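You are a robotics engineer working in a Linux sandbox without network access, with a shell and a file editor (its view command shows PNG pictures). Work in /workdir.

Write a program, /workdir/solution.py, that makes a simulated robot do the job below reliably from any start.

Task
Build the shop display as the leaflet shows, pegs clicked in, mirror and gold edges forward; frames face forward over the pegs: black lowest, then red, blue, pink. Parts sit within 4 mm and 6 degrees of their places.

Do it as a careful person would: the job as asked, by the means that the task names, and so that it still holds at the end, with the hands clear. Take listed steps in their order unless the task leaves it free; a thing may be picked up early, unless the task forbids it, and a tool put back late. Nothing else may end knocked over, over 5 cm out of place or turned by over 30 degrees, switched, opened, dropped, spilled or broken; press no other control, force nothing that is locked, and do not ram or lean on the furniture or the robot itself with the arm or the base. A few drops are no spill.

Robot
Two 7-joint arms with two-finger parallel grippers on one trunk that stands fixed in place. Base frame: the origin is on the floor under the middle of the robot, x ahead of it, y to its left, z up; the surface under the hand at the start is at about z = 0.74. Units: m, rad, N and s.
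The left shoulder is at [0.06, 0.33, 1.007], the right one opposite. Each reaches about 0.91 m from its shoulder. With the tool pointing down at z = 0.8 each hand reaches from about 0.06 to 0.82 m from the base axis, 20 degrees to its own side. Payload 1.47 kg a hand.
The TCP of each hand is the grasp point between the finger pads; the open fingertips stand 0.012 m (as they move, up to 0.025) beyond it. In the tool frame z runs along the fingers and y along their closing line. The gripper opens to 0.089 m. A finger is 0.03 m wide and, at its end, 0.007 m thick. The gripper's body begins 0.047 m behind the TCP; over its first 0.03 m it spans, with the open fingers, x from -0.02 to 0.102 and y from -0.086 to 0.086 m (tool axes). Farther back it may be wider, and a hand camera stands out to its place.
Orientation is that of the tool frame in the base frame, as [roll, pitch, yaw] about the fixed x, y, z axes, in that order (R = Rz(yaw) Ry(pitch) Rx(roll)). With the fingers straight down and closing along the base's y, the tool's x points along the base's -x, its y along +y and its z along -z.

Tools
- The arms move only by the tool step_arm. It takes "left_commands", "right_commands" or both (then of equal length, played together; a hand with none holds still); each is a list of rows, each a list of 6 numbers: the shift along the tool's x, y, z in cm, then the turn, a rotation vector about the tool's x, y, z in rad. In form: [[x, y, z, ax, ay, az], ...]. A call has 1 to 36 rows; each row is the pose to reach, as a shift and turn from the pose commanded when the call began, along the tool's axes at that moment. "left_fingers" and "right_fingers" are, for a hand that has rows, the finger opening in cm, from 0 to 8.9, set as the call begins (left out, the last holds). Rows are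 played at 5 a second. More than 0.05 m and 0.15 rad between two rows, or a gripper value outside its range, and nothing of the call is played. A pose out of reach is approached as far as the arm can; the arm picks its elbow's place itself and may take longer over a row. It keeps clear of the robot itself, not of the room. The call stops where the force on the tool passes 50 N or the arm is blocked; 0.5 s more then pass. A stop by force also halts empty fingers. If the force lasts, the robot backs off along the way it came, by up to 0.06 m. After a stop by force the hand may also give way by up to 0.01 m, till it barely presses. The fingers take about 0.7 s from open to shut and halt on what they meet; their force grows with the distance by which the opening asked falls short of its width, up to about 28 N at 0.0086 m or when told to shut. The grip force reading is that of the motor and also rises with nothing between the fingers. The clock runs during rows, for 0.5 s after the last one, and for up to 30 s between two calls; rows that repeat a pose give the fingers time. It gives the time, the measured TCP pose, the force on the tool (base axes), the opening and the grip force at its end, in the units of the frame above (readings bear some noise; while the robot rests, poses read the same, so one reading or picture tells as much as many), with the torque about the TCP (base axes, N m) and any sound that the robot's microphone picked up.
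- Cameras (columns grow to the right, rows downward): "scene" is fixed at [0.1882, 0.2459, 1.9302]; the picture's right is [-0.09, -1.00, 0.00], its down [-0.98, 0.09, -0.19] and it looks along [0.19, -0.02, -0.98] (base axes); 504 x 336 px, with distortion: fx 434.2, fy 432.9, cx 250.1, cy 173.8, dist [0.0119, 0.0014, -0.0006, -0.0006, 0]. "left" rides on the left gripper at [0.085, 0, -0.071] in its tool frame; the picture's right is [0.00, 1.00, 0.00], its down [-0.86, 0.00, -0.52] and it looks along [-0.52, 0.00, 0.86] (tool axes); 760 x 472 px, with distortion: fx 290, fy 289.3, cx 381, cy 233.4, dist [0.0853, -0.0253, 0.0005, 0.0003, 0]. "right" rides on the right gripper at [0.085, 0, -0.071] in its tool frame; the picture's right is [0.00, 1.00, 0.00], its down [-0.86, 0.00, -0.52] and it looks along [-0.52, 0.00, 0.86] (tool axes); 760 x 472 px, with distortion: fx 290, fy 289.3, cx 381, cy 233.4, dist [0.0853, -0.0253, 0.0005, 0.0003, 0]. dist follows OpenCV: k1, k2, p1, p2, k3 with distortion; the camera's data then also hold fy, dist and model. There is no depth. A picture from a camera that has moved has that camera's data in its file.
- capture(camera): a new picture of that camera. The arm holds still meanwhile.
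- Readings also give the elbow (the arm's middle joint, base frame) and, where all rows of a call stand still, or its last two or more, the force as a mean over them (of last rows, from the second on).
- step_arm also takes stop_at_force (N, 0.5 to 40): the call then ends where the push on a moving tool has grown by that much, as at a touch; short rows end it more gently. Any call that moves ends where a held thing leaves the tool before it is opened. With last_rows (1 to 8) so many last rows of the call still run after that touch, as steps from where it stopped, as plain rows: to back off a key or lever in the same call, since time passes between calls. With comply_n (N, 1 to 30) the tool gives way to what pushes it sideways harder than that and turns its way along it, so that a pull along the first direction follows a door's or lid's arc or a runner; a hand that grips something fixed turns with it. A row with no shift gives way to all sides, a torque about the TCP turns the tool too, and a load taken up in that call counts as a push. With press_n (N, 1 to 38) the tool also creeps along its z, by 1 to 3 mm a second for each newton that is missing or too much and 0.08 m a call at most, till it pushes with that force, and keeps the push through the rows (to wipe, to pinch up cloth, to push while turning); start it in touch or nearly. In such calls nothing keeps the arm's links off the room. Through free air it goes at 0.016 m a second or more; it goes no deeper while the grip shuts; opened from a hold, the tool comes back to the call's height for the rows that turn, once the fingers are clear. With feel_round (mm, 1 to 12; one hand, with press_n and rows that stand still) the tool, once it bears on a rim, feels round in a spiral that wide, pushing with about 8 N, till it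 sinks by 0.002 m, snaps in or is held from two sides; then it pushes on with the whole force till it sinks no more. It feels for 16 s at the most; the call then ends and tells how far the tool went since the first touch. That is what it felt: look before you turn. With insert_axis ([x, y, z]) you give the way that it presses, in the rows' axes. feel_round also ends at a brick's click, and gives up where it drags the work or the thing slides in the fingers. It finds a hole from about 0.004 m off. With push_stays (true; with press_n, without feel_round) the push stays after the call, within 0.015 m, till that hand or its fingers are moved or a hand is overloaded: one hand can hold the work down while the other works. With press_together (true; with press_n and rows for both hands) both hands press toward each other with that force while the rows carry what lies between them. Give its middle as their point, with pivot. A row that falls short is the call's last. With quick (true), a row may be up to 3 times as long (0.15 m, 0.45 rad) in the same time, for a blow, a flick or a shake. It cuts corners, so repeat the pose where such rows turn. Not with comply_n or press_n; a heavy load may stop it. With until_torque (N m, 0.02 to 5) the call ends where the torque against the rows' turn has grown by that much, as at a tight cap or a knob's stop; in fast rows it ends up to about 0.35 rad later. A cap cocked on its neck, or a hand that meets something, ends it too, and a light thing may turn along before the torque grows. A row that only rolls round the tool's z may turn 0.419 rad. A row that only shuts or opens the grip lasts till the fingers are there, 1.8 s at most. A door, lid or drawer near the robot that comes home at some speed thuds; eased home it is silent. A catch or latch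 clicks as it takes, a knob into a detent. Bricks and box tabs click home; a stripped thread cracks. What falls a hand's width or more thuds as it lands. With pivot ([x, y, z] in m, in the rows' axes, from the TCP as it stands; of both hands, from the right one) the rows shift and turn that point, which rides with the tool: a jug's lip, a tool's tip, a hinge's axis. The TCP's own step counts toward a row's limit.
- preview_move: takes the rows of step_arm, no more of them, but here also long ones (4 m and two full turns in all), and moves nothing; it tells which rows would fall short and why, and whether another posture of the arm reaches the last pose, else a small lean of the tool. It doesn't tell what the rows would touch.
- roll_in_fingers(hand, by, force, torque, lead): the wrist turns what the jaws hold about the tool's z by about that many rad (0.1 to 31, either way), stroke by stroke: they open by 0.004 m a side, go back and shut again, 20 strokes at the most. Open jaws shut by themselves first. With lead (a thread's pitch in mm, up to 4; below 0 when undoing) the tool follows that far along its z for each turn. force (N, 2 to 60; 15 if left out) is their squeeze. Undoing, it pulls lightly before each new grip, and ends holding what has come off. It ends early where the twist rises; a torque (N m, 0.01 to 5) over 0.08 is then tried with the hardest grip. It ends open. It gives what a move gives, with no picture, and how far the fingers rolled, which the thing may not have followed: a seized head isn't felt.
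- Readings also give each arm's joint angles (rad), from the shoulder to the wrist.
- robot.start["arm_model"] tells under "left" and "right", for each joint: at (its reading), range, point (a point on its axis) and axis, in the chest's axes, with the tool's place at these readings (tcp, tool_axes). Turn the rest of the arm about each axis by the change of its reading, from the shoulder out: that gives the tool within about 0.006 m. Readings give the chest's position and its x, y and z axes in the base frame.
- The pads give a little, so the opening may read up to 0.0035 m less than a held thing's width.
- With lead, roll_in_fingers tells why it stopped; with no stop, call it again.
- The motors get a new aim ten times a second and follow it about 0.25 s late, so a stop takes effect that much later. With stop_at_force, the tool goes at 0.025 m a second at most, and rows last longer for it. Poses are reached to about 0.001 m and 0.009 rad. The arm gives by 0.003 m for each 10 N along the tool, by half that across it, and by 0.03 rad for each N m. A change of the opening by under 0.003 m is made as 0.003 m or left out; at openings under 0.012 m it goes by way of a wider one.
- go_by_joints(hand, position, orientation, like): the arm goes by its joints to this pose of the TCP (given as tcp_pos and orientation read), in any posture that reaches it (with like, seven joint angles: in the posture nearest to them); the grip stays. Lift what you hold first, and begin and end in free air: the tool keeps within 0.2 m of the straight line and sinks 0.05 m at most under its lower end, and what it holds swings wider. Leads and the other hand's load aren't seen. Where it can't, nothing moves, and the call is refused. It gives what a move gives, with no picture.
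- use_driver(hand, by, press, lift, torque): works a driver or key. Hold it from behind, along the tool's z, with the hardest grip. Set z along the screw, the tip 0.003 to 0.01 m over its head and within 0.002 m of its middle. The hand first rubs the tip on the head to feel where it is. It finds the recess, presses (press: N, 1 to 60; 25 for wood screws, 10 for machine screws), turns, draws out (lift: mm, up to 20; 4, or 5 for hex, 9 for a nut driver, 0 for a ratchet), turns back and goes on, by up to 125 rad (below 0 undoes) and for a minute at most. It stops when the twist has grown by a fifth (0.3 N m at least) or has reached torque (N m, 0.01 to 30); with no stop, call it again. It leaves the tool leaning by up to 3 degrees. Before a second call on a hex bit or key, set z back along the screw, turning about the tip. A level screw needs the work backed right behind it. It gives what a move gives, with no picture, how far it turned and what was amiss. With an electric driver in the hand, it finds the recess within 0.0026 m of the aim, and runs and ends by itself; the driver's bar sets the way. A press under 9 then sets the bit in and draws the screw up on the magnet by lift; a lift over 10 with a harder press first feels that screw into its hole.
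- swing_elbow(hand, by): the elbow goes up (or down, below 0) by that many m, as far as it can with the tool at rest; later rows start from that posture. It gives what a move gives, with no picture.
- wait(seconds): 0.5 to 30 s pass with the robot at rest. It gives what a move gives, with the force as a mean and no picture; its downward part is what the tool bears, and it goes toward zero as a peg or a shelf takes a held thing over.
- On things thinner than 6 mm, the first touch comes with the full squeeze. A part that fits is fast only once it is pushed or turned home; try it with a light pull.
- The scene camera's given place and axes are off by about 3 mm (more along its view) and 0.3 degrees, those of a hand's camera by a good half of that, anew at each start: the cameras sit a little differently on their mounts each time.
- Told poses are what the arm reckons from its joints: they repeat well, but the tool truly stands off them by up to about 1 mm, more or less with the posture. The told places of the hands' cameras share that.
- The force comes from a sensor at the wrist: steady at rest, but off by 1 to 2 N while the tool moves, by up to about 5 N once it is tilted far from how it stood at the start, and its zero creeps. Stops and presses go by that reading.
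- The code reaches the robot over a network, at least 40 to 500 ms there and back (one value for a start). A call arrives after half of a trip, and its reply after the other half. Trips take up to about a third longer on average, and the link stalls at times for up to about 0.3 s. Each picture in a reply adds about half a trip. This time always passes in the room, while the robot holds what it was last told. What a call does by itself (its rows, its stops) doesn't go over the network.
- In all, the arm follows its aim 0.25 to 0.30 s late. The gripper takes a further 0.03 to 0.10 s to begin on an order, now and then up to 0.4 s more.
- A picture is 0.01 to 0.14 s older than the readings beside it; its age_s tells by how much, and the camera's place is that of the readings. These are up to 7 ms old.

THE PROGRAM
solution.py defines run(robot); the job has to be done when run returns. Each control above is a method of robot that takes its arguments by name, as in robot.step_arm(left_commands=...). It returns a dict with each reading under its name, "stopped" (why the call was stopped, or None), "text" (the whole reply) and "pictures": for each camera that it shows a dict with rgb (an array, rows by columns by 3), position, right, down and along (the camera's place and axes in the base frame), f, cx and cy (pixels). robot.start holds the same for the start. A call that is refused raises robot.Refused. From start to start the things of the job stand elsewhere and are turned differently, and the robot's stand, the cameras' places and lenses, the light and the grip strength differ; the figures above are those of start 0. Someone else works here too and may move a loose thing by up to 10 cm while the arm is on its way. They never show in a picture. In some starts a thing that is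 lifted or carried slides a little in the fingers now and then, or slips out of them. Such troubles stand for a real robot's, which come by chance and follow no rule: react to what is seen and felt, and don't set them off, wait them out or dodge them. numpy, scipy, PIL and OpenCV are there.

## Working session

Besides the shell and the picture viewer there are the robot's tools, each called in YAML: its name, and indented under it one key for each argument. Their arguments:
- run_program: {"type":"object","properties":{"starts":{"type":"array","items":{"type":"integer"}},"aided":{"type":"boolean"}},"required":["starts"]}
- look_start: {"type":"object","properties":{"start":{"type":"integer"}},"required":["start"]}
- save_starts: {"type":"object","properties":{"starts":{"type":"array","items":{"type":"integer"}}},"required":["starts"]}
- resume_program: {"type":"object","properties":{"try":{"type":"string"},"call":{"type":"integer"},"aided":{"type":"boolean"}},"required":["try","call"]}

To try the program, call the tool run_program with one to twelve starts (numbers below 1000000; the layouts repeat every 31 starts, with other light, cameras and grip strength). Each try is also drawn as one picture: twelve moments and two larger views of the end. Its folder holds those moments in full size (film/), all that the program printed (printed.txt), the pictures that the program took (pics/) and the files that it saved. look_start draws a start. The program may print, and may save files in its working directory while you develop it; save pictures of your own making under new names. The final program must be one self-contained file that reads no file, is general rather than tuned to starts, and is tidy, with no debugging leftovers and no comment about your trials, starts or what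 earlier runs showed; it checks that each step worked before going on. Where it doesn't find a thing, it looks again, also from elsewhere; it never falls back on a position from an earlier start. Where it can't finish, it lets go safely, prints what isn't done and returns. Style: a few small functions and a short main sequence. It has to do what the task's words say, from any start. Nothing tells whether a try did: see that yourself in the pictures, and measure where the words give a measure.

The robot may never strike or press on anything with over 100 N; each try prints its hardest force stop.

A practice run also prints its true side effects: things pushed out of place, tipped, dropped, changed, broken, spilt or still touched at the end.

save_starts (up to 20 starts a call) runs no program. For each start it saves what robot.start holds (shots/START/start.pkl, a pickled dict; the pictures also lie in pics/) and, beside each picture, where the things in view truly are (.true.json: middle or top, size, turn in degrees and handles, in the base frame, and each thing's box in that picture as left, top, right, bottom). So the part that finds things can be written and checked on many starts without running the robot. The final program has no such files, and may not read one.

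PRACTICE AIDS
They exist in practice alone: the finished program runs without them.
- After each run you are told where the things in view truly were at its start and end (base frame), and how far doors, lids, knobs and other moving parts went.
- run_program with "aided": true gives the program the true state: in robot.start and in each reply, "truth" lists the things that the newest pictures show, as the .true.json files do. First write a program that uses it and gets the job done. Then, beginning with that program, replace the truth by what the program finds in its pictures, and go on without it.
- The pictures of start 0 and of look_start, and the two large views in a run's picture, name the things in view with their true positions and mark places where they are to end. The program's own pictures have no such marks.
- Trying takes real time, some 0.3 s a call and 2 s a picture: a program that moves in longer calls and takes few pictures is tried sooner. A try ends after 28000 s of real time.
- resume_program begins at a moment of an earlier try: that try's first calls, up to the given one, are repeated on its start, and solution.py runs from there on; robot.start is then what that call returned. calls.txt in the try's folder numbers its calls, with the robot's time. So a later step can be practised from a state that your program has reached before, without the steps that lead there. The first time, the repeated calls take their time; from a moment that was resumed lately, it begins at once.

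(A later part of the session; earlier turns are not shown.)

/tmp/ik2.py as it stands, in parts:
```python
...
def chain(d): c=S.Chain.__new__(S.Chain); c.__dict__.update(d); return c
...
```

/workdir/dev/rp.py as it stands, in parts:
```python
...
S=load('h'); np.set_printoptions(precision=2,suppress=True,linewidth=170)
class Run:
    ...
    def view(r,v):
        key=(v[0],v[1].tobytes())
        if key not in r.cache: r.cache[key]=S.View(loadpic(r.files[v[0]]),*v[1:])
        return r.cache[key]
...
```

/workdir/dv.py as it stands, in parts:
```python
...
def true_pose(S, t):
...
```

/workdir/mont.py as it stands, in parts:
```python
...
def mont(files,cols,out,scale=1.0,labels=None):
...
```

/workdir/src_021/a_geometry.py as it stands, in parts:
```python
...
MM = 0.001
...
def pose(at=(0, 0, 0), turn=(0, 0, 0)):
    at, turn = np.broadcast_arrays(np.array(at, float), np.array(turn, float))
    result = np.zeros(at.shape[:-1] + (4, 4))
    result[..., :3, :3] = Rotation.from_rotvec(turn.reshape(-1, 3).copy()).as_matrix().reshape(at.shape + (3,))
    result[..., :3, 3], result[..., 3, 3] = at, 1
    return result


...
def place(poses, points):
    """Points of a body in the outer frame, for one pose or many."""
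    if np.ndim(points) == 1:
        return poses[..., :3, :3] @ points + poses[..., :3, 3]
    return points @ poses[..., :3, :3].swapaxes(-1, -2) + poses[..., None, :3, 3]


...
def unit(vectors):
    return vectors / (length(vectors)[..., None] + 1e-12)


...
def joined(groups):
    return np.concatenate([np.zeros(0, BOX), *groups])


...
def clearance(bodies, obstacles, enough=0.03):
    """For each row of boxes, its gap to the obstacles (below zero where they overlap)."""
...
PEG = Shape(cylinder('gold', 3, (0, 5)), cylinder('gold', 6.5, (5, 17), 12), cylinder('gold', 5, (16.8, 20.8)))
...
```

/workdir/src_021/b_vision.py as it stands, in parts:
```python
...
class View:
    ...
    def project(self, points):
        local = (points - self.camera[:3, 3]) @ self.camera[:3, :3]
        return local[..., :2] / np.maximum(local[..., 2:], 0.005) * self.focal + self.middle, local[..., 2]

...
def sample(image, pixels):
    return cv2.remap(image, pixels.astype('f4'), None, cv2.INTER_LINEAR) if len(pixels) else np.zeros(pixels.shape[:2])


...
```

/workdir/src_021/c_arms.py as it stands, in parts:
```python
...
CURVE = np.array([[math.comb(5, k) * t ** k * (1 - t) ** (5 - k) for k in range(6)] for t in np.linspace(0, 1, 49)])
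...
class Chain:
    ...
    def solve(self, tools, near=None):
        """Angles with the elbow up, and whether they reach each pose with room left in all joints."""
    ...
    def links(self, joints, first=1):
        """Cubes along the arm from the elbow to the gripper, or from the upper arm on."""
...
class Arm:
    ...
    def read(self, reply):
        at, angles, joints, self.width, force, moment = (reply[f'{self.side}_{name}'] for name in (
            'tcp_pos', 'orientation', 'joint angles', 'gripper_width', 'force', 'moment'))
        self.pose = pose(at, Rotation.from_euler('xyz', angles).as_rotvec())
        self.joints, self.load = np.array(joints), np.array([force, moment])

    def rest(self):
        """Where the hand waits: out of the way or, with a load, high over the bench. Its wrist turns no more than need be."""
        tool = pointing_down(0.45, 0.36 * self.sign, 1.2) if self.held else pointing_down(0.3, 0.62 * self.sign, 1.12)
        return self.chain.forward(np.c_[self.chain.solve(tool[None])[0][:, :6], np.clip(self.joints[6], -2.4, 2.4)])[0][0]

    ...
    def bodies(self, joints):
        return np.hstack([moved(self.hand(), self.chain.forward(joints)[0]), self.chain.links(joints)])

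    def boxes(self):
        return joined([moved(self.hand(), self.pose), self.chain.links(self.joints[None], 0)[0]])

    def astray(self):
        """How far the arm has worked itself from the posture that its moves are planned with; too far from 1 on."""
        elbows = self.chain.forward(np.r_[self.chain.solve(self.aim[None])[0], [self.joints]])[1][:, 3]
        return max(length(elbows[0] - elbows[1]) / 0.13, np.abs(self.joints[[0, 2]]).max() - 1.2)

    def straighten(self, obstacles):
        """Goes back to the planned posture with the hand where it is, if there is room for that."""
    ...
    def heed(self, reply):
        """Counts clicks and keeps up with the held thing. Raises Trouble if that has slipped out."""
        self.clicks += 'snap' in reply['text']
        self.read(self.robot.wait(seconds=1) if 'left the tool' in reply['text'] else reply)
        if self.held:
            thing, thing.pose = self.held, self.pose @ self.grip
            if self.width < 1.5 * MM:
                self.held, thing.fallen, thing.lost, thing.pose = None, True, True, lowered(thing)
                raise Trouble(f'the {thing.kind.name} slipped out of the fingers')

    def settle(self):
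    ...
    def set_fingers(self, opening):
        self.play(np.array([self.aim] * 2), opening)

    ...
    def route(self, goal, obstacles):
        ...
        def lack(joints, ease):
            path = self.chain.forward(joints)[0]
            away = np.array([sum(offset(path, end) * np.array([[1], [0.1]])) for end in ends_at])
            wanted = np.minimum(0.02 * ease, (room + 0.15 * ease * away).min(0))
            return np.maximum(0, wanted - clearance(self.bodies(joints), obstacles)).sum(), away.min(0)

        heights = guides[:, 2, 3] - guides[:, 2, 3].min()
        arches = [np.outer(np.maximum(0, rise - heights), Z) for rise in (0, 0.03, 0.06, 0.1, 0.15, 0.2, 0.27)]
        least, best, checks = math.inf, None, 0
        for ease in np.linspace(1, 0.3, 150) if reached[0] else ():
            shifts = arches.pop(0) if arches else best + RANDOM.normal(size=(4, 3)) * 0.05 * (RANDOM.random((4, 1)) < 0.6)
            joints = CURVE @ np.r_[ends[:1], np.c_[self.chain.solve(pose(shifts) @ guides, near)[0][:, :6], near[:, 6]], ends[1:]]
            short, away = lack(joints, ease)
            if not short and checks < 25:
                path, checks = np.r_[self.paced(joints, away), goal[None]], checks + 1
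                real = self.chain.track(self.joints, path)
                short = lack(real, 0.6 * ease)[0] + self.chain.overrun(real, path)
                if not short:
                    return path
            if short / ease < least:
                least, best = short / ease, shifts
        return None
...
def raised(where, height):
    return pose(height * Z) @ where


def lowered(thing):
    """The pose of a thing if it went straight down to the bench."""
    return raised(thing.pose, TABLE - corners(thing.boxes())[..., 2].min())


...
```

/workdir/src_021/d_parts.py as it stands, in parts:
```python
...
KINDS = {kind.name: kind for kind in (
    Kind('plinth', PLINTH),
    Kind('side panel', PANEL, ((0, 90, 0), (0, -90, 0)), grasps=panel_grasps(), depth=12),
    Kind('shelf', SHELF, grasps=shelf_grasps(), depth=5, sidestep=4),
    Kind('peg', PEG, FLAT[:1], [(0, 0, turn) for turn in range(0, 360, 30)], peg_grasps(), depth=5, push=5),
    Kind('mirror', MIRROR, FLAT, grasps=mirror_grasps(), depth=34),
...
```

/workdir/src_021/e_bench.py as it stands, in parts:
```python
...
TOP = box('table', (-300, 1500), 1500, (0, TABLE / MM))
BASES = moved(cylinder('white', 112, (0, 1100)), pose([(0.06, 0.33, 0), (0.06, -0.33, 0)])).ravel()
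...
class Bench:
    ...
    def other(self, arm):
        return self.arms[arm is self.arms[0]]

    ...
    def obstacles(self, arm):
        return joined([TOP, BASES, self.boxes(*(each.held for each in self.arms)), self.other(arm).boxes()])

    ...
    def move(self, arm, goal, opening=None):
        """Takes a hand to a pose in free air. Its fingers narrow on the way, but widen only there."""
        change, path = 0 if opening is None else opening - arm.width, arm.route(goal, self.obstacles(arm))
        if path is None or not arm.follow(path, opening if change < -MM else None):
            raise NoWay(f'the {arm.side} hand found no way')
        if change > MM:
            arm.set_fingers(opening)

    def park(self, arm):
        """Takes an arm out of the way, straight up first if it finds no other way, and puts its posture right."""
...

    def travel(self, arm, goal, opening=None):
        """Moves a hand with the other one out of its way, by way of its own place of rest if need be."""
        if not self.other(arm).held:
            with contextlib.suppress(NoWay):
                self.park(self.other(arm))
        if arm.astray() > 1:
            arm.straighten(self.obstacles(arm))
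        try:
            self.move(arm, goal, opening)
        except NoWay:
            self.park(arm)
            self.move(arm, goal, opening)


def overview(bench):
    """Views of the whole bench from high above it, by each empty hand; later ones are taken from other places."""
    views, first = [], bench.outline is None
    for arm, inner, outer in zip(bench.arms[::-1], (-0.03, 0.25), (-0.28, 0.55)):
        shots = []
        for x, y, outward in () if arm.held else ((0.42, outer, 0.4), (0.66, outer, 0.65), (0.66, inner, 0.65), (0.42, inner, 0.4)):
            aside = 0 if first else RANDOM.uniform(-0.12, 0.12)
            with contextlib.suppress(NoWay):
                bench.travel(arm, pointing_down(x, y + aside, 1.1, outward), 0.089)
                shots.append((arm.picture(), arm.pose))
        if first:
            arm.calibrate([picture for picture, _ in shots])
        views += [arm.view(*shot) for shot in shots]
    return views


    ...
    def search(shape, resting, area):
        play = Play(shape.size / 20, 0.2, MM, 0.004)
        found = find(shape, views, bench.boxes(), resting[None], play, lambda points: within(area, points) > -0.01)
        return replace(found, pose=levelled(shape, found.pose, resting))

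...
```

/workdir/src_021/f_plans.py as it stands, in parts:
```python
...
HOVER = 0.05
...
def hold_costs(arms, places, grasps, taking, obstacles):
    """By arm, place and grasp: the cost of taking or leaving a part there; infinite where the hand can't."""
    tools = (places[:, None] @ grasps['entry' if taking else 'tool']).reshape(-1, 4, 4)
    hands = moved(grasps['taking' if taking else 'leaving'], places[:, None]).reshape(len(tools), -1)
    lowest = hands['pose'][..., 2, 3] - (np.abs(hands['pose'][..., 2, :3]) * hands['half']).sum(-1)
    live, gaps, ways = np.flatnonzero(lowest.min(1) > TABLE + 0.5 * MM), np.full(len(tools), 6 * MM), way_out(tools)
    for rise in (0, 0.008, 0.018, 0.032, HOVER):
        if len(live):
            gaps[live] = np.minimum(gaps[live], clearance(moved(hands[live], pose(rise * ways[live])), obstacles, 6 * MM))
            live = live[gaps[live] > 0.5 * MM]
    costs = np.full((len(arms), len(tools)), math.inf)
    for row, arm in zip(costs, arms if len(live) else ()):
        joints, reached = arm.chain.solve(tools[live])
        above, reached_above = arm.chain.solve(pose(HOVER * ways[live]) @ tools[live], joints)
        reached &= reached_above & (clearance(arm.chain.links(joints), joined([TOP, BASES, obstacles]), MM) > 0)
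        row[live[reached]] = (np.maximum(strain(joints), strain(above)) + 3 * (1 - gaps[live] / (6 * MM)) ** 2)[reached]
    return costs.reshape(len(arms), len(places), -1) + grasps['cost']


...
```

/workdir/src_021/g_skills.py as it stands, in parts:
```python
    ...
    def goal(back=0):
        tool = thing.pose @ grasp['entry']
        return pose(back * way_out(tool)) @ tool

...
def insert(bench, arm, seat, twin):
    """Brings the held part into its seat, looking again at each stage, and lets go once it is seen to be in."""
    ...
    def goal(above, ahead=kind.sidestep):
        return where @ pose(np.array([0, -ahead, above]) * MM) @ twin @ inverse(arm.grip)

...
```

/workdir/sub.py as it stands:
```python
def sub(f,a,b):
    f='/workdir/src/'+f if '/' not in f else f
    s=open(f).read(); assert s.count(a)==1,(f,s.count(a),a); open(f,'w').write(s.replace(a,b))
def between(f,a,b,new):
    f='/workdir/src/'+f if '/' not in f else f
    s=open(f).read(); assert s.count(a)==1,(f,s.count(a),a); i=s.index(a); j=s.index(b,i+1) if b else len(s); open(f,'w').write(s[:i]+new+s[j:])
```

```bash
cd /workdir && python dev/ins.py 021 shelf 'side panel' mirror header 'name plate' | cut -c1-1500; grep -h -A3 "bring seat peg" runs/021_start{1,5,9}/log.txt | grep "= plan" | cut -c14-200 | head; grep -h -A22 " click_in" runs/021_start5/log.txt | cut -c1-170 | head -48
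```

```text
== shelf
0#99: 4 5 5 0 m0.44 | 0#125: 3 5 5 0 m0.22 | 0#149: -1 m0.29 | 0#169: 3 3 3 2 m0.29 | 1#86: 3 5 3 4 F-0 m0.45 | 1#109: -0 m0.26 | 1#129: 3 m0.24 | 1#150: 2 m0.32 | 3#120: 3 4 5 -0 m0.36 | 3#168: 3 m0.29 | 3#195: -1 m0.20 | 3#218: 0 m0.23 | 4#196: 0 m0.14 | 4#216: 0 m0.16 | 4#236: 0 m0.17 | 4#258: -0 m0.12 | 5#98: 2 m0.37 | 5#125: 0 m0.26 | 5#147: 2 m0.27 | 5#170: 0 m0.14 | 8#89: 4 5 5 0 m0.54 | 8#115: 4 6 6 1 m0.40 | 8#140: 5 6 6 1 m0.24 | 8#166: 2 m0.38 | 9#80: 3 5 5 0 m0.32 | 9#103: 3 m0.28 | 9#127: 0 m0.26 | 9#150: -0 m0.33 | 13#137: 3 4 3 3 F-2 m0.31 | 13#164: 3 5 5 0 m0.37 | 13#190: 3 1 m0.34 | 13#214: 4 5 6 -0 m0.26 | 17#80: 4 6 6 1 m0.40 | 17#106: 2 m0.29 | 17#129: 3 4 4 -0 m0.25 | 17#152: 1 m0.30 | 18#83: 4 6 6 1 m0.27 | 18#108: -0 m0.24 | 18#128: 0 m0.24 | 18#149: -0 m0.26 | 21#118: 3 5 5 3 F-1 m0.36 | 21#147: 2 m0.28 | 21#168: 3 m0.28 | 21#189: 2 m0.16 | 22#140: -0 m0.37 | 22#159: -1 m0.23 | 22#180: 0 m0.19 | 22#200: -1 m0.17
== mirror
0#379: 14 5 m0.97 | 1#373: -0 m0.14 | 3#480: -0 m0.13 | 4#495: -0 m0.35 | 5#400: -1 m0.68 | 8#405: -0 m0.22 | 9#372: -1 m0.48 | 13#424: -0 m0.14 | 17#496: -1 m0.43 | 18#374: -2 m0.45 | 21#417: 6 m0.73
== header
0#411: -1 m0.17 | 1#398: -0 m0.26 | 3#517: 14 14 14 14 F4 m4.06 | 3#540: 0 m0.35 | 4#518: -0 | 5#426: -1 m0.13 | 8#445: 0 m0.26 | 9#398: -0 m0.49 | 13#448: 0 m0.15 | 17#521: 0 m0.15 | 18#399: 1 m0.16 | 21#444: -0 m0.23
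 = plan 11.1 left grasp at(0 0 -6) z(0.00 -1.00 0.00) x(0.00 0.00 1.00) w13 > right grasp at(0 0 15) z(0.00 0.00 -1.00) x(-1.00 0.00 -0.00) w13 cpu 1.7
 = plan 17.3 right grasp at(0 0 11) z(-0.00 -1.00 0.00) x(-1.00 0.00 0.00) w21 spot (513 -234 746) yaw 166.7 tilt 90.0 cpu 1.3
 = plan 10.2 right grasp at(0 0 -6) z(0.00 -1.00 0.00) x(0.00 -0.00 -1.00) w13 > left grasp at(0 0 15) z(0.00 -0.00 -1.00) x(0.00 -1.00 0.00) w13 cpu 2.3
 = plan 10.2 right grasp at(0 0 -6) z(0.00 -1.00 0.00) x(0.00 -0.00 -1.00) w13 > left grasp at(0 0 15) z(0.00 -0.00 -1.00) x(0.00 -1.00 0.00) w13 cpu 2.1
 = plan 10.2 right grasp at(0 0 -6) z(0.00 -1.00 0.00) x(0.00 -0.00 -1.00) w13 > left grasp at(0 0 15) z(0.00 -0.00 -1.00) x(0.00 -1.00 0.00) w13 cpu 2.2
 = plan 15.8 right grasp at(0 0 11) z(0.00 -1.00 0.00) x(0.00 0.00 1.00) w13 spot (577 -173 746) yaw 31.1 tilt 90.0 cpu 1.0
 = plan 10.2 right grasp at(0 0 -6) z(0.00 -1.00 0.00) x(0.00 -0.00 -1.00) w13 > left grasp at(0 0 15) z(0.00 -0.00 -1.00) x(0.00 -1.00 0.00) w13 cpu 1.7
 = plan 10.2 right grasp at(0 0 -6) z(0.00 -1.00 0.00) x(0.00 -0.00 -1.00) w13 > left grasp at(0 0 15) z(0.00 -0.00 -1.00) x(0.00 -1.00 0.00) w13 cpu 2.1
 = plan 10.2 right grasp at(0 0 -6) z(0.00 -1.00 0.00) x(0.00 -0.00 -1.00) w13 > left grasp at(0 0 15) z(0.00 -0.00 -1.00) x(0.00 -1.00 0.00) w13 cpu 1.7
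 = plan 10.2 right grasp at(0 0 -6) z(0.00 -1.00 0.00) x(0.00 -0.00 -1.00) w13 > left grasp at(0 0 15) z(0.00 -0.00 -1.00) x(0.00 -1.00 0.00) w13 cpu 2.7
   429 #222  click_in left
   431 #223   step l n=6 fingers=0.0 -> (491.8 201.8 835.1) F(0.7 0.0 -0.1) w0.0 
   433 #224   step l n=7 stop_at_force=4 -> (491.6 202.0 828.7) F(0.5 -0.2 1.1) M(-0.04 0.05 -0.01) w0.0 stopped in row 7 (left hand): the force on the tool changed by as
   433 #224   bear left 15
   434 #225    step l n=3  -> (492.7 201.6 828.3) F(-1.7 1.2 11.4) w0.0 
   435 #226    step l n=1  -> (493.0 201.5 828.2) F(-2.6 1.5 13.5) w0.0 
   436 #227    step l n=1  -> (492.8 201.5 828.2) F(-1.9 1.6 14.5) w0.0 
   437 #228    step l n=1  -> (492.5 201.7 828.2) F(-0.9 0.6 13.7) w0.0 
   437 #228   bear left 25
   438 #229    step l n=2  -> (492.6 201.4 827.1) F(-4.2 1.4 21.8) SNAP w0.0 
   440 #230   step l n=5 fingers=3.0 -> (490.8 201.6 868.1) F(0.1 -0.1 0.1) w30.0 
   440 #230   = 1 
   440 #230 bring seat peg (0 -38 70)
   440 #230  best_plan peg@(458 -101 746)
   440 #230   = plan 10.2 right grasp at(0 0 -6) z(0.00 -1.00 0.00) x(0.00 -0.00 -1.00) w13 > left grasp at(0 0 15) z(0.00 -0.00 -1.00) x(0.00 -1.00 0.00) w13 cpu 1.7
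   440 #230  take_hold peg@(458 -101 746) right grasp at(0 0 -6) z(0.00 -1.00 0.00) x(0.00 -0.00 -1.00) w13
   440 #230   park left
   440 #230    move left (300 620 1120) yaw -76.2 tilt 180.0
   446 #231     step l n=17  -> (298.1 620.0 1119.3) F(0.2 0.0 -0.1) w30.0  q(-0.05 -0.44 -0.63 1.93 -0.25 1.57 -1.97)
   446 #231   move right (456 -84 816) yaw 98.2 tilt 180.0 0.025
   452 #232    step r n=28  -> (455.6 -84.4 814.5) F(-0.1 -0.1 0.4) w19.2  q(1.15 0.27 -0.60 2.24 0.24 0.69 -1.34)
   453 #233    step r n=2 fingers=2.5 -> (455.5 -84.4 814.5) F(-0.1 -0.1 0.3) w25.2 
   453 #234   picture right
--
   520 #269  click_in left
   522 #270   step l n=6 fingers=0.0 -> (541.0 201.8 862.0) F(0.4 -0.1 0.2) w0.0 
   524 #271   step l n=7 stop_at_force=4 -> (543.6 201.8 856.7) F(0.3 -0.1 0.3) M(0.01 0.05 0.00) w0.0 stopped in row 7 (left hand): the force on the tool changed by as m
   524 #271   bear left 15
   525 #272    step l n=3  -> (544.4 201.4 856.5) F(-1.9 0.6 10.9) w0.0 
   526 #273    step l n=1  -> (544.4 201.5 856.4) F(-1.9 0.1 12.7) w0.0 
   527 #274    step l n=1  -> (544.5 201.5 856.4) F(-2.5 0.1 14.2) w0.0 
   528 #275    step l n=1  -> (544.4 201.2 856.3) F(-2.1 0.7 15.5) w0.0 
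   528 #275   bear left 25
   529 #276    step l n=2  -> (544.8 201.0 856.0) F(-3.2 0.2 21.3) w0.0 
   530 #277    step l n=1  -> (544.6 201.0 855.8) F(-2.6 0.3 22.7) w0.0 
   530 #278    step l n=1  -> (544.1 201.2 855.2) F(-3.6 0.8 25.1) SNAP w0.0 
   532 #279   step l n=5 fingers=3.0 -> (541.4 201.8 895.8) F(0.3 -0.2 0.0) w30.0 
   532 #279   = 1 
   532 #279 bring seat peg (0 12 98)
   532 #279  best_plan peg@(548 -278 746)
   532 #279   = plan 10.2 right grasp at(0 0 -6) z(0.00 -1.00 0.00) x(0.00 -0.00 -1.00) w13 > left grasp at(0 0 15) z(0.00 -0.00 -1.00) x(0.00 -1.00 0.00) w13 cpu 2.7
   532 #279  take_hold peg@(548 -278 746) right grasp at(0 0 -6) z(0.00 -1.00 0.00) x(0.00 -0.00 -1.00) w13
   532 #279   park left
   532 #279    move left (300 620 1120) yaw 12.4 tilt 180.0
   539 #280     step l n=17  -> (298.2 620.0 1120.1) F(0.2 -0.2 0.3) w30.0  q(-0.06 -0.43 -0.62 1.93 -0.24 1.57 -0.43)
   539 #280   move right (565 -277 816) yaw 2.5 tilt 180.0 0.025
   543 #281    step r n=17  -> (567.3 -278.5 815.1) F(-0.3 0.1 0.3) w19.6  q(0.87 0.49 -0.82 2.05 0.50 0.81 -0.28)
--
```

```bash
cd /workdir && cat > /tmp/e1.py <<'E'
from sub import *
# ---- arms
sub('c_arms.py', """                self.held, thing.fallen, thing.lost, thing.pose = None, True, True, lowered(thing)
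""", """                self.held, thing.fallen, thing.lost, thing.pose = None, True, True, lowered(thing)
                self.set_fingers(0.03)
""")
sub('c_arms.py', """            joints = CURVE @ np.r_[ends[:1], np.c_[self.chain.solve(pose(shifts) @ guides, near)[0][:, :6], near[:, 6]], ends[1:]]
            short, away = lack(joints, ease)
""", """            bends = np.c_[self.chain.solve(pose(np.clip(shifts, -0.2, 0.3)) @ guides, near)[0][:, :6], near[:, 6]]
            joints = CURVE @ np.r_[ends[:1], np.clip(bends, near - 1.2, near + 1.2), ends[1:]]
            short, away = lack(joints, ease)
""")
sub('c_arms.py', """            wanted = np.minimum(0.02 * ease, (room + 0.15 * ease * away).min(0))
            return np.maximum(0, wanted - clearance(self.bodies(joints), obstacles)).sum(), away.min(0)
""", """            wanted = np.minimum(0.02 * ease, (room + 0.15 * ease * away).min(0))
            wayward = np.r_[min(0.2, *ends_at[:, 0, 3] - 0.02) - path[:, 0, 3], path[:, 2, 3] - max(1.33, *ends_at[:, 2, 3] + 0.02)]
            return np.maximum(0, np.r_[wanted - clearance(self.bodies(joints), obstacles), wayward]).sum(), away.min(0)
""")
# ---- bench
between('e_bench.py', "    def travel(self", "def overview", '''    def travel(self, arm, goal, opening=None):
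        """Moves a hand with the other one out of its way; if need be, from high above the goal or from its place of rest."""
        if not self.other(arm).held:
            with contextlib.suppress(NoWay):
                self.park(self.other(arm))
        if arm.astray() > 1:
            arm.straighten(self.obstacles(arm))
        with contextlib.suppress(NoWay):
            return self.move(arm, goal, opening)
        with contextlib.suppress(NoWay):
            self.move(arm, raised(goal, max(0.08, 1.08 - goal[2, 3])), opening)
            arm.straighten(self.obstacles(arm))
            return self.move(arm, goal, opening)
        self.park(arm)
        self.move(arm, goal, opening)


''')
# ---- plans
sub('f_plans.py', """        above, reached_above = arm.chain.solve(pose(HOVER * ways[live]) @ tools[live], joints)
        reached &= reached_above & (clearance(arm.chain.links(joints), joined([TOP, BASES, obstacles]), MM) > 0)
""", """        above, reached_above = arm.chain.solve(pose(HOVER * ways[live]) @ tools[live])
        reached &= reached_above & (np.abs(above - joints).max(1) < 0.8) & (np.abs(above[:, 6]) < arm.chain.high[6] - 0.07)
        reached &= clearance(arm.chain.links(joints), joined([TOP, BASES, obstacles]), MM) > 0
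""")
E
python /tmp/e1.py; python dev/lg.py 021_4 20 200 2 | cut -c1-230 | head -120
```

```text
21   track side panel@(504 449 819)
21   track side panel@(511 401 819)
22   step l n=11 saf=6 -> (559.0 457.3 852.0) F(-0.6 0 -0.1) w16.5
23   track side panel@(503 448 819)
23   close_on left side panel@(503 449 819) step l n=6  -> (559.2 456.4 891.5) F(-0.4 0.3 -1.4) w4.8
25  insert left seat side panel (78 9 8) 
25   park right
25   straighten left
25   move left (402 318 894) yaw 1.4 tilt 135.0
26   track_held left
27   misfit 11.79 (1.5 1.1 37.7) (0 0.1 0.0)
28   step l n=5 saf=5 -> (403.1 315.6 873.2) F(0.1 -0.5 -0.6) w4.8
28   track_held left 0
29   misfit 5.25 (-0.4 -0.5 16.8) (0 0.1 0.0)
29   work_in left side panel (403 316 856) yaw 1.4 tilt 135.1 0.0018
32   track_held left 0
33   misfit 0.11 (0.2 0.2 -0.2) (0.1 -0.2 0)
33   let_go left
36  confirm seat side panel (78 9 8) side panel@(458 317 823)
36   look_at 0.284
38   sits_right seat side panel (78 9 8) side panel@(458 317 823)
38 bring seat side panel (-78 9 8)
38  best_plan side panel@(511 401 819) = plan 8.0 left grasp at(0 100 140) z(1.00 0.00 0.00) x(0.00 0.00 -1.00) w22
38  take_hold side panel@(511 401 819) left grasp at(0 100 140) z(1.00 0.00 0.00) x(0.00 0.00 -1.00) w22
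38   park right
38   move left (606 440 934) yaw -44.0 tilt 90 0.034
41   track side panel@(511 401 819)
42   step l n=11 saf=6 -> (606.1 437.6 884.6) F(1.6 -1.4 -0.2) w34.1
43   track side panel@(510 401 819)
43   close_on left side panel@(510 401 819) step l n=6  -> (606.1 437.5 924.7) F(1.5 -1.7 -1.6) w22.0
45  insert left seat side panel (-78 9 8) 
45   park right
45   straighten left
45   move left (364 136 927) yaw 178.7 tilt 90.0
47   track_held left
51   misfit 11.80 (-2.3 -0.2 37.7) (0.4 -0.6 0)
52   step l n=5 saf=5 -> (363.1 139.6 905.9) F(-0.6 -0.4 0.7) w22.0
52   track_held left 0
53   misfit 5.22 (-1.7 0.8 16.6) (0 0 -0.3)
54   step l n=4  -> (363.1 139.4 927.0) F(-0.4 -0.6 0.5) w22.0
54   park left
55   seek plinth@(470 244 750)
63   park right
64   move left (363 139 927) yaw -73.3 tilt 90.5
65   track_held left
69   misfit 11.84 (0 0.3 37.9) (0.3 -0.4 0.1)
70   step l n=5 saf=5 -> (363.5 140.3 905.2) F(-1.0 -0.4 0.9) w22.0
70   track_held left 0
71   misfit 5.18 (-1.4 -0.4 16.5) (-0.5 0 -0.2)
72   step l n=4  -> (362.9 140.1 926.6) F(-1.0 -0.5 1.1) w22.0
72   park left
73   seek plinth@(470 244 750)
81   park right
82   move left (362 139 927) yaw -89.3 tilt 90.7
83   track_held left
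87   misfit 12.18 (0.4 1.5 38.9) (0.3 -0.2 0.3)
88   step l n=6 saf=5 -> (362.6 140.6 905.1) F(-0.6 -0.3 0.8) w22.0
88   track_held left 0
89   misfit 5.13 (-1.9 -0.2 16.3) (-0.5 -0.1 -0.2)
90   step l n=4  -> (362.7 140.9 926.9) F(-0.8 -0.3 0.8) w22.0
90   park left
91   seek plinth@(470 245 750)
99   park right
100   move left (362 138 928) yaw -95.8 tilt 90.9
101   track_held left
105   misfit 12.11 (0.7 2.4 38.7) (0 -0.1 0.1)
106   step l n=6 saf=5 -> (364.2 138.6 905.9) F(-0.8 -0.3 0.8) w22.0
106   track_held left 0
107   misfit 5.10 (0.2 0.2 16.3) (0 0 0.2)
108   step l n=4  -> (364.3 138.7 927.7) F(-1.0 -0.1 0.9) w22.0
108   park left
109   seek plinth@(471 242 750)
117   park right
119   move left (363 139 928) yaw -99.5 tilt 90.9
120   track_held left
124   misfit 12.10 (-0.8 0.5 38.7) (0.1 -0.2 -0.5)
125   step l n=6 saf=5 -> (362.8 139.9 906.0) F(-0.7 -0.5 0.7) w22.0
125   track_held left 0
126   misfit 5.09 (0.2 1.2 16.2) (0.2 -0.2 0)
127   step l n=4  -> (363.3 139.7 928.1) F(-1.0 -0.4 0.4) w22.0
127   park left
128   seek plinth@(470 243 750)
136   TROUBLE the side panel does not go into its place
136 empty_hands
136  put_down left (510 401 744) yaw -82.1 tilt 0.0
136   park right
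137   move left (607 437 921) yaw 94.6 tilt 91.1
138   track_held left
143   step l n=7 saf=3 -> (607.3 438.0 903.6) F(1.4 -1.6 0.0) M(04 06 -0.23) w22.0 STOP7 touch
144   step l n=9 saf=3 -> (607.2 438.0 903.6) F(1.4 -1.6 0.2) M(05 07 -0.23) w22.0 STOP3 touch
144   let_go left
147   track side panel@(511 401 836)
147 seek side panel@(511 401 836)
147  look_at 0.312
147   park right
147   straighten left
147   move left (553 349 972) yaw 90.2 tilt 154.7
149  look_at 0.312
149   park right
149   straighten left
149   move left (403 358 961) yaw 120.4 tilt 149.0
151  find share 0.83 of 240
151  look_at 0.284
151   park right
151   straighten left
151   move left (509 300 960) yaw -31.8 tilt 139.3
153  look_at 0.284
153   park right
153   move left (562 426 1012) yaw 11.7 tilt 174.8
155  track side panel@(506 433 822) 0.85 of 265 moved (0.1 0 0.6) (0 0.1 -0.1) = 1 (511 400 756) yaw -81.9 tilt 26.6 | e-t (-0.3 0.3 0.1) yaw 8.0 tilt 26
155 bring seat side panel (-78 9 8)
155  best_plan side panel@(506 433 823) = plan 0 left grasp at(0 20 78) z(0.00 00 -1.00) x(0.00 -1.00 0.00) w5
155  take_hold side panel@(506 433 823) left grasp at(0 20 78) z(0.00 00 -1.00) x(0.00 -1.00 0.00) w5
155   park right
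155   move left (522 461 872) yaw -171.7 tilt 153.4 0.017
155    TROUBLE the left hand found no way
155   park left
156   move left (522 461 872) yaw -171.7 tilt 153.4 0.017
156    TROUBLE the left hand found no way
156 empty_hands
```

```bash
cd /workdir && cat > /tmp/pf.py <<'E'
import sys; sys.path.insert(0,'/workdir/dev')
from rp import *
for name in sorted(glob.glob('/workdir/runs/021_start*')):
    r=Run(name.split('/')[-1]); out=[]
    for e in r.ev:
        if e['kind']=='refit' and e['names']=='peg' and len(e['args'][0])==2 and len(e['views'])==1:
            T=e['result']['pose']; c=S.place(T,S.PEG.centre)
            if c[2]>0.765: continue
            tr=[t for t in e['truth'] if 'peg' in t.get('name','') and 'centre' in t]
            if not tr: continue
            t=min(tr,key=lambda t:np.linalg.norm(c-t['centre']))
            if np.linalg.norm(c-t['centre'])>0.012: continue
            TT=true_pose(S,t)[2]
            cam=e['views'][0][1]; d=np.linalg.norm(cam[:3,3]-c)
            a0=np.degrees(np.arccos(np.clip(e['args'][0][0][:3,2]@TT[:3,2],-1,1))); a1=np.degrees(np.arccos(np.clip(T[:3,2]@TT[:3,2],-1,1)))
            if a0>25 or a1>12: out.append(f"#{e['call']} d{d*1000:.0f} {a0:.0f}>{a1:.0f} s{e['result']['matched']/(e['result']['expected']+4):.2f}/{e['result']['expected']}")
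            else: out.append('.')
    print(name[-7:],' '.join(out))
E
OMP_NUM_THREADS=1 python /tmp/pf.py; grep -n "def true_pose" -A22 dv.py
```

```text
_start0 #184 d159 70>166 s0.43/182 #186 d150 166>0 s0.67/164 . . . .
_start1 . . #219 d164 91>87 s0.66/144 #221 d173 87>91 s0.72/140 #223 d135 91>94 s0.54/107 . .
start13 . . #324 d173 69>165 s0.41/154 #326 d154 165>1 s0.71/170 . . #340 d166 89>87 s0.75/134 #343 d173 87>90 s0.67/140 #345 d135 90>90 s0.56/109
start17 . . . . . . . . . . .
start18 . . #175 d153 92>91 s0.70/139 . . #322 d169 91>94 s0.67/153 #324 d133 94>92 s0.56/108
start21 . . . . #315 d162 90>92 s0.65/133 #355 d152 92>90 s0.67/133 #357 d110 90>91 s0.57/121
start22 . . . . #288 d165 91>89 s0.74/131 . . #419 d156 89>89 s0.71/139 #421 d112 89>90 s0.64/120
_start3 #22 d179 93>90 s0.35/107 #24 d130 90>57 s0.29/108 . . #48 d180 90>91 s0.71/117 . . #243 d160 90>90 s0.72/145 . . #333 d161 91>90 s0.69/129 #335 d120 90>86 s0.33/114 #344 d161 90>90 s0.69/132 #348 d167 90>88 s0.72/137 #351 d162 88>90 s0.71/131 #353 d122 90>88 s0.49/112 #362 d161 89>90 s0.70/132 #381 d148 89>89 s0.69/137 #383 d111 89>91 s0.69/118 #429 d170 90>89 s0.74/127 #431 d134 89>92 s0.63/111
_start4 #270 d171 44>1 s0.72/175 . . #318 d164 179>2 s0.70/134 . .
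_start5 . . #32 d159 90>90 s0.70/130 . . #234 d171 90>90 s0.69/129 #236 d135 90>90 s0.55/109 . . . . #343 d164 90>86 s0.61/148 #345 d171 86>92 s0.68/154 #347 d135 92>93 s0.52/109
_start8 . . . . #238 d167 89>91 s0.67/138 . . . #352 d170 91>92 s0.66/128 #354 d135 92>88 s0.58/127
_start9 . . . .
8:def true_pose(S, t):
9-    n = t['name']; yaw = math.radians(t['yaw']); c = np.array(t['centre'], float)
10-    for key, shape, off in (('plinth', S.PLINTH, 0), ('side', S.PANEL, -math.pi / 2), ('shelf', S.SHELF, 0), ('mirror', S.MIRROR, 0), ('header', S.HEADER, 0), ('plate', S.PLATE, 0)):
11-        if key in n:
12-            T = S.pose(turn=[0, 0, yaw + off]); T[:3, 3] = c - T[:3, :3] @ shape.centre
13-            T[2, 3] = t['foot_top_z'][0]
14-            return key, shape, T
15-    if 'frame' in n: return 'frame', S.FRAMES['blue'], S.pose([c[0], c[1], t['foot_top_z'][0]], [0, 0, yaw])
16-    if 'peg' in n:
17-        T = S.pose(turn=[0, 0, yaw]) @ S.pose(turn=[0, math.radians(t['tilt']), 0]); T[:3, 3] = c + [0, 0, 0.0005] - T[:3, :3] @ S.PEG.centre
18-        return 'peg', S.PEG, T
19-def green_level(pics):
20-    c = np.concatenate([p['rgb'][::4, ::4].reshape(-1, 3) for p in pics]).astype(float)
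21-    m = (c[:, 1] > 1.35 * c[:, 0]) & (c[:, 1] > 1.05 * c[:, 2]) & (c[:, 1] > 60)
22-    return np.percentile(c[m, 1], 75)
23-def cam_pose(S, p): return S.pose_of(p['right'], p['down'], p['along'], p['position'])
24-def overlay(S, v, items, others=None, sc=2, reach=3):
25-    im = cv2.resize(v.rgb[:, :, ::-1].copy(), None, fx=sc, fy=sc, interpolation=cv2.INTER_CUBIC)
26-    pt = lambda u: tuple(np.round(((u + 0.5) * sc - 0.5) * 16).astype(int))
27-    for shape, T in items:
28-        o = S.Outline(v, shape, T, S.joined([]) if others is None else others)
29-        if len(o.at) < 1: continue
30-        seen, clear = o.measure(T, reach); px = v.project(S.place(T, o.at))[0]
```

```bash
cd /workdir && cat > /tmp/th.py <<'E'
import re,glob,numpy as np
for d in sorted(glob.glob('/workdir/runs/021_start*')):
    L=open(d+'/log.txt').read().split('\n'); kind=''; out=[]
    for i,l in enumerate(L):
        m=re.search(r'(?:take_hold|insert \w+ seat) ([a-z ]+)',l)
        if m: kind=m[1].strip()
        if re.search(r'\btrack_held',l):
            dep=len(l[12:])-len(l[12:].lstrip()); fits=[]
            for l2 in L[i+1:]:
                d2=len(l2[12:])-len(l2[12:].lstrip())
                if d2<=dep: break
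                m=re.search(r'(re)?fit share (\S+) of (\d+) moved \((.*?)\)',l2)
                if m: fits.append(f"{'R' if m[1] else ''}{m[2]}/{m[3]}:{np.linalg.norm(list(map(float,m[4].split()))):.1f}")
                m=re.search(r'est-true \((.*?)\)',l2)
                if m and d2==dep+1:
                    e=np.array(list(map(float,m[1].split())))
                    if np.linalg.norm(e)>(2.8 if 'frame' not in kind else 4.5) or len(fits)>2: print(d[-7:],l[7:12],kind,l.split('track_held')[1],' '.join(fits),'err',e)
E
python /tmp/th.py | cut -c1-170 | head -120
```

```text
_start0 #65   side panel  left 1 0.57/26:0.0 0.60/26:0.5 R0.69/157:4.1 err [-1.2  0.3  0.5]
_start0 #239  peg  right 0.71/70:0.2 0.71/70:0.2 err [ 136.1 -411.2   75.2]
_start0 #253  peg  left 0.32/78:0.4 0.32/78:0.4 err [50.2 -0.4 57.9]
_start0 #255  peg  left 0 0.36/80:0.2 0.35/78:0.2 err [50.5 -0.2 37.1]
_start0 #265  peg  left 0 0.42/72:0.1 0.42/72:0.2 err [49.7  0.4 28. ]
_start0 #325  peg  right 0.54/107:0.5 0.54/107:1.9 err [ 142.1 -341.6  -67.7]
_start0 #339  peg  right 0.32/95:0.6 0.34/94:0.6 err [ -32.4 -192.8   83. ]
_start0 #354  peg  left 0.33/79:0.6 0.35/76:0.6 err [50.1  0.1 58.1]
_start0 #356  peg  left 0 0.34/80:0.0 0.36/75:0.0 err [50.1 -0.2 37.2]
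_start0 #376  mirror  left 0.61/24:0.0 0.63/24:2.0 err [ 0.1 -1.6  5.9]
_start0 #378  mirror  left 0 0.60/24:0.0 0.77/24:3.2 err [ 0.3 -3.4  2.9]
_start0 #387  mirror  left 0 0.72/26:0.1 0.78/26:2.3 err [-0.4 -3.   1.2]
_start0 #402  header  left 0.14/30:0.4 0.33/28:6.3 R0.71/79:20.6 err [ 0.1 -0.3  1.2]
_start0 #440  name plate  right 1 0.83/27:0.0 0.83/27:0.1 R0.82/47:0.6 err [-0.4  0.5  0. ]
_start0 #456  name plate  right 1 0.85/27:0.0 0.86/27:0.3 R0.79/48:0.8 err [-0.4  0.4  0. ]
_start0 #473  name plate  right 1 0.86/27:0.0 0.85/27:0.1 R0.82/47:1.8 err [-1.1  0.1  1.2]
_start0 #479  name plate  right 0.68/33:0.1 0.86/32:5.6 R0.76/75:3.7 err [-0.4 -0.8  1.2]
_start0 #527  red frame  right 0.34/317:0.9 0.39/284:5.0 R0.64/571:3.5 err [ 1.1 -0.3  0.9]
_start1 #167  peg  left 0.73/75:0.2 0.73/75:0.2 err [52.8 17.2 88.1]
_start1 #180  peg  right 0.31/93:0.7 0.29/94:0.9 err [-109.6  257.6   77.1]
_start1 #182  peg  right 0 0.26/78:0.2 0.27/78:0.6 err [-110.9  257.4   55.7]
_start1 #192  peg  right 0 0.25/69:0.2 0.26/69:0.5 err [-110.1  257.1   48. ]
_start1 #288  peg  left 0 0.31/83:0.0 0.32/85:0.4 err [ 0.6 -2.8  0.5]
_start1 #295  peg  left 1 0.22/60:0.1 0.23/60:0.2 R0.46/143:1.6 err [ 0.2 -0.6 -0.1]
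_start1 #319  peg  right 0.33/96:0.1 0.34/96:0.2 err [  92.7 -312.1  -67.2]
_start1 #335  peg  right 0.38/92:0.4 0.39/93:0.4 err [  22.9 -351.5   65.2]
_start1 #348  peg  left 0.37/78:0.5 0.37/78:0.6 err [48.6 -1.5 57.3]
_start1 #350  peg  left 0 0.35/78:0.1 0.35/78:0.1 err [49.7 -4.1 37.2]
start13 #184  shelf  left 0.34/90:0.5 0.72/90:4.3 R0.68/188:4.1 err [-0.3 -1.2 -0.3]
start13 #242  peg  right 0.32/84:0.3 0.34/84:0.7 err [-105.3   16.4  212.8]
start13 #257  peg  left 0.40/74:0.1 0.37/78:0.6 err [-188.2  208.3   77.4]
start13 #259  peg  left 0 0.43/74:0.1 0.41/78:0.3 err [-186.5  207.7   56. ]
start13 #385  peg  right 0.39/110:0.1 0.41/110:0.2 err [ 121.2 -481.1  -67.3]
start17 #175  peg  left 0.42/83:0.1 0.39/81:0.8 err [166.6   5.7 114.4]
start17 #189  peg  right 0.27/76:0.6 0.28/76:0.9 err [80.7 52.9 78. ]
start17 #191  peg  right 0 0.38/76:0.8 0.37/76:1.2 err [78.2 53.  54.4]
start17 #212  peg  left 0.53/114:0.2 0.52/116:0.4 err [146.5  -4.6 176.7]
start17 #228  peg  right 0.34/75:1.1 0.36/75:1.3 err [130.5  53.7 104.5]
start17 #230  peg  right 0 0.37/76:0.3 0.37/76:0.4 err [128.3  53.   82.9]
start17 #240  peg  right 0 0.31/69:0.2 0.32/69:0.6 err [128.7  51.5  75.3]
start17 #314  peg  right 0.20/63:0.4 0.22/67:0.6 R0.40/146:9.7 err [ -1.7  -0.1 -10.7]
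start17 #319  peg  right 0 0.26/81:0.6 0.27/81:1.1 err [ -1.7  -0.1 -10.6]
start17 #328  peg  right 0 0.33/71:0.3 0.32/69:0.5 err [ -2.3  -0.6 -10.5]
start17 #329  peg  right 1 0.34/71:0.1 0.35/69:0.6 R0.35/69:0.6 err [ -2.4  -0.6 -11.1]
start17 #335  peg  right 0.31/85:0.2 0.36/85:1.2 err [ -2.7  -0.7 -11.6]
start17 #337  peg  right 0 0.33/79:0.6 0.32/80:0.8 err [ -3.2  -0.5 -11.5]
start17 #347  peg  right 0 0.33/71:0.4 0.35/73:1.1 err [ -2.8  -0.6 -12.2]
start17 #348  peg  right 1 0.35/69:0.1 0.37/73:0.8 R0.59/60:8.0 err [ -3.8  -0.4 -20.1]
start17 #354  peg  right 0.14/95:0.2 0.14/95:0.3 R0.19/261:36.4 err [  0.   -0.4 -20.2]
start17 #359  peg  right 0 0.18/84:1.1 0.22/86:1.1 err [ -0.5   0.1 -20.5]
start17 #369  peg  right 0 0.66/60:0.1 0.68/64:0.9 err [  0.1   0.3 -19.6]
start17 #370  peg  right 1 0.53/62:0.4 0.52/64:0.6 R0.52/64:0.6 err [  0.5   0.7 -19.3]
start17 #376  peg  right 0.12/93:0.4 0.22/82:1.5 err [ -0.1   0.1 -19.9]
start17 #378  peg  right 0 0.20/84:0.9 0.21/84:0.9 err [  0.1   0.2 -20. ]
start17 #388  peg  right 0 0.51/64:0.0 0.50/70:0.3 err [  0.9   0.8 -19.4]
start17 #389  peg  right 1 0.55/64:0.1 0.53/64:0.3 R0.37/135:2.2 err [  2.2   0.7 -18.6]
start17 #395  peg  right 0.15/84:0.7 0.23/74:1.6 err [  1.7  -0.4 -17.8]
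start17 #397  peg  right 0 0.20/86:0.9 0.22/84:1.1 err [  2.    0.5 -18.1]
start17 #407  peg  right 0 0.42/68:0.2 0.44/72:0.4 err [  1.7   0.9 -17.8]
start17 #408  peg  right 1 0.54/68:0.6 0.51/72:0.9 R0.51/72:0.9 err [  1.6  -0.7 -17. ]
start17 #414  peg  right 0.08/99:0.1 0.08/100:0.2 err [ -0.4  -1.  -17.3]
start18 #185  peg  right 0.70/72:0.3 0.72/68:0.4 err [ 25.3 -37.1  90.1]
start18 #200  peg  left 0.31/77:0.4 0.29/76:0.4 err [-103.1  283.    76.9]
start18 #202  peg  left 0 0.29/72:0.1 0.31/74:0.1 err [-103.2  281.7   56. ]
start18 #214  peg  left 0 0.28/64:0.1 0.28/64:0.3 err [-102.5  280.7   46.6]
start18 #280  peg  right 0.18/84:0.3 0.21/90:0.5 err [-30.2 -89.1  87.6]
start18 #294  peg  left 0.25/58:0.3 0.29/58:0.5 err [48.4  1.  57.6]
start18 #296  peg  left 0 0.22/64:0.6 0.21/69:0.6 err [49.4 -0.5 37.2]
start18 #306  peg  left 0 0.18/72:0.5 0.23/86:0.8 err [48.9  0.1 27.7]
start21 #37   side panel  left 0 0.58/28:0.2 0.72/28:1.6 err [ 1.5 -0.7 -2.6]
start21 #38   side panel  left 1 0.68/28:0.1 0.68/28:0.2 R0.71/149:1.1 err [ 1.2 -0.6 -1.6]
start21 #57   side panel  left 0 0.63/24:0.2 0.68/24:1.2 err [ 1.1 -0.2 -3.1]
start21 #58   side panel  left 1 0.67/26:0.1 0.61/28:0.1 R0.71/153:2.6 err [ 1.1 -0.1 -1.7]
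start21 #141  shelf  left 0.36/90:0.6 0.72/90:4.3 R0.73/186:5.0 err [-0.2 -1.1 -1.1]
start21 #232  peg  right 1 0.37/72:0.1 0.38/76:0.5 R0.38/76:0.5 err [-0.3  0.5 -0.7]
start21 #260  peg  right 0.67/89:0.2 0.67/87:0.5 err [  31.4 -395.4  100.1]
start21 #325  peg  right 0.26/81:0.1 0.29/85:0.2 err [ -70.5 -398.7  102. ]
start21 #340  peg  left 0.24/59:1.0 0.26/55:1.5 err [98.4  0.4 85.1]
start21 #342  peg  left 0 0.28/71:0.8 0.30/73:1.2 err [99.5 -1.2 64.6]
start21 #408  mirror  left 0.23/27:0.0 0.29/26:2.7 R0.60/81:21.6 err [ 0.1 -2.4  4.1]
start21 #414  mirror  left 0.63/29:0.1 0.68/29:0.4 err [-0.2 -2.1  3.7]
start21 #416  mirror  left 0 0.70/29:0.0 0.71/29:0.4 err [ 0.1 -2.7  3.6]
start21 #438  header  left 0.59/30:0.5 0.83/29:3.8 R0.71/80:2.7 err [ 0.6 -0.1 -0.1]
start21 #486  name plate  right 0 0.88/33:0.0 0.88/33:0.0 err [ 1.5 -1.9 -2.3]
start21 #496  name plate  right 0 0.85/28:0.1 0.85/28:0.5 err [ 1.6 -1.8 -1.6]
start21 #497  name plate  right 1 0.85/28:0.2 0.86/28:0.3 R0.65/55:3.6 err [1.6 0.4 1.1]
start21 #503  name plate  right 0.72/33:0.2 0.86/33:3.5 R0.78/79:1.4 err [1.6 1.9 1.8]
start21 #518  name plate  right 1 0.80/30:0.1 0.82/30:0.1 R0.68/59:1.7 err [1.1 0.1 1.3]
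start21 #524  name plate  right 0.68/33:0.1 0.85/33:3.6 R0.83/80:1.2 err [ 1.3 -0.7  0.1]
start21 #529  name plate  right 0 0.76/33:0.1 0.88/33:2.4 err [ 1.9 -1.6 -2.5]
start21 #539  name plate  right 1 0.85/28:0.0 0.85/28:0.1 R0.69/56:2.5 err [0.8 0.3 1. ]
start21 #568  name plate  right 1 0.64/42:0.2 0.62/36:1.2 R0.69/54:1.1 err [ 0.2 -1.5 -0.5]
start21 #575  name plate  right 0.69/40:1.2 0.78/34:2.8 err [ 1.1 -2.  -3.5]
start21 #577  name plate  right 0 0.86/34:0.2 0.86/33:0.7 err [ 1.6 -2.3 -3.2]
start21 #585  name plate  right 0 0.78/28:0.1 0.85/28:1.3 err [ 1.7 -1.7 -1.6]
start21 #586  name plate  right 1 0.85/28:0.0 0.84/28:0.4 R0.80/61:2.8 err [1.6 0.3 0.4]
start21 #593  name plate  right 0.71/33:0.2 0.85/33:3.6 R0.85/76:1.4 err [ 0.4 -1.4 -1.3]
start21 #612  name plate  left 0.64/33:0.1 0.72/33:2.3 err [ 0.1 -0.   4.7]
start21 #614  name plate  left 0 0.77/33:0.1 0.76/32:0.1 err [0.1 0.8 4.5]
start21 #627  name plate  left 0 0.68/28:0.3 0.69/28:0.4 err [0.7 0.2 4. ]
start21 #628  name plate  left 1 0.68/27:0.1 0.68/27:0.2 R0.79/48:4.7 err [ 0.8 -0.5 -0.7]
start22 #36   side panel  left 0 0.56/24:0.2 0.58/24:0.5 err [-2.4 -0.3 -2.8]
start22 #62   side panel  left 0 0.67/42:0.4 0.74/42:2.0 err [-3.5 -0.1 -5. ]
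start22 #215  peg  left 0.70/70:0.1 0.70/71:0.5 err [ 13.  -76.2 139.4]
start22 #230  peg  right 0.22/96:1.1 0.24/93:1.6 err [  38.2 -137.5   76.4]
start22 #232  peg  right 0 0.11/97:0.4 0.37/85:2.8 err [  41.3 -138.5   53.9]
start22 #244  peg  right 0 0.38/85:0.2 0.39/85:0.3 err [  40.3 -138.9   48.4]
start22 #309  peg  right 0.38/76:1.4 0.43/73:2.0 R0.56/128:13.1 err [-2.7 -5.4 -8.3]
start22 #315  peg  right 0 0.49/104:0.1 0.49/104:0.6 err [-1.7 -5.9 -8.3]
start22 #325  peg  right 0 0.48/97:0.2 0.47/97:0.5 err [-1.9 -5.9 -8.5]
start22 #439  peg  right 0.14/76:0.4 0.37/78:2.0 R0.33/94:2.3 err [1.  0.2 0.1]
start22 #466  peg  right 1 0.20/86:1.0 0.20/84:1.2 R0.25/75:19.5 err [ 2.8 -0.5  0.8]
start22 #472  peg  right 0.15/75:0.6 0.38/76:1.8 R0.38/76:1.8 err [ 0.4 -0.4 -0.9]
_start3 #188  shelf  left 0.39/89:0.4 0.73/90:3.7 R0.59/172:2.4 err [-0.3 -0.2 -0.1]
_start3 #300  peg  right 0.40/87:0.2 0.42/81:0.9 err [ 38.2 102.7 112.4]
_start3 #371  peg  left 0.40/80:0.2 0.40/80:0.5 err [-74.3 118.  -11.4]
_start3 #386  peg  right 0.67/74:0.1 0.68/70:0.2 err [-160.   118.2  144.8]
_start3 #401  peg  left 0.38/76:1.4 0.38/74:1.6 err [99.4  1.3 83.9]
_start3 #403  peg  left 0 0.33/75:0.1 0.33/68:0.2 err [99.8  2.  64.9]
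_start3 #413  peg  left 0 0.32/66:0.1 0.32/66:0.3 err [100.2   2.2  54.7]
```

```bash
cd /workdir && cat > /tmp/faces.py <<'E'
import sys; sys.path.insert(0,'/workdir/dev')
from rp import *
ims=[];labels=[]
for name in sorted(glob.glob('/workdir/runs/021_start*')):
    r=Run(name.split('/')[-1])
    for kind in ('header','name plate'):
        best=None
        for e in r.ev:
            if e['kind']=='refit' and e['names']==kind:
                T=e['result']['pose']; sh=S.KINDS[kind].shape; c=S.place(T,sh.centre)
                for v in e['views']:
                    w=v[1][:3,3]-c; q=abs(S.unit(w)@T[:3,1])/np.linalg.norm(w)
                    if best is None or q>best[0]: best=(q,v,T,sh,np.sign(w@T[:3,1]))
        if best is None: continue
        q,v,T,sh,side=best; V=r.view(v); h=sh.boxes['half'][0]
        xs,zs=np.meshgrid(np.linspace(-1,1,300)*h[0]*-side,np.linspace(2,0,80)*h[2])
        P=S.place(T,np.dstack([xs,np.full_like(xs,side*h[1]),zs]).reshape(-1,3)).reshape(80,300,3)
        ims.append(S.sample(V.rgb,V.project(P)[0])[:,:,::-1].copy()); labels.append(f'{name[-2:]} {side:.0f}')
mont(ims,4,'view/a.png',labels=labels)
E
OMP_NUM_THREADS=1 python /tmp/faces.py
```

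```text
(no output)
```

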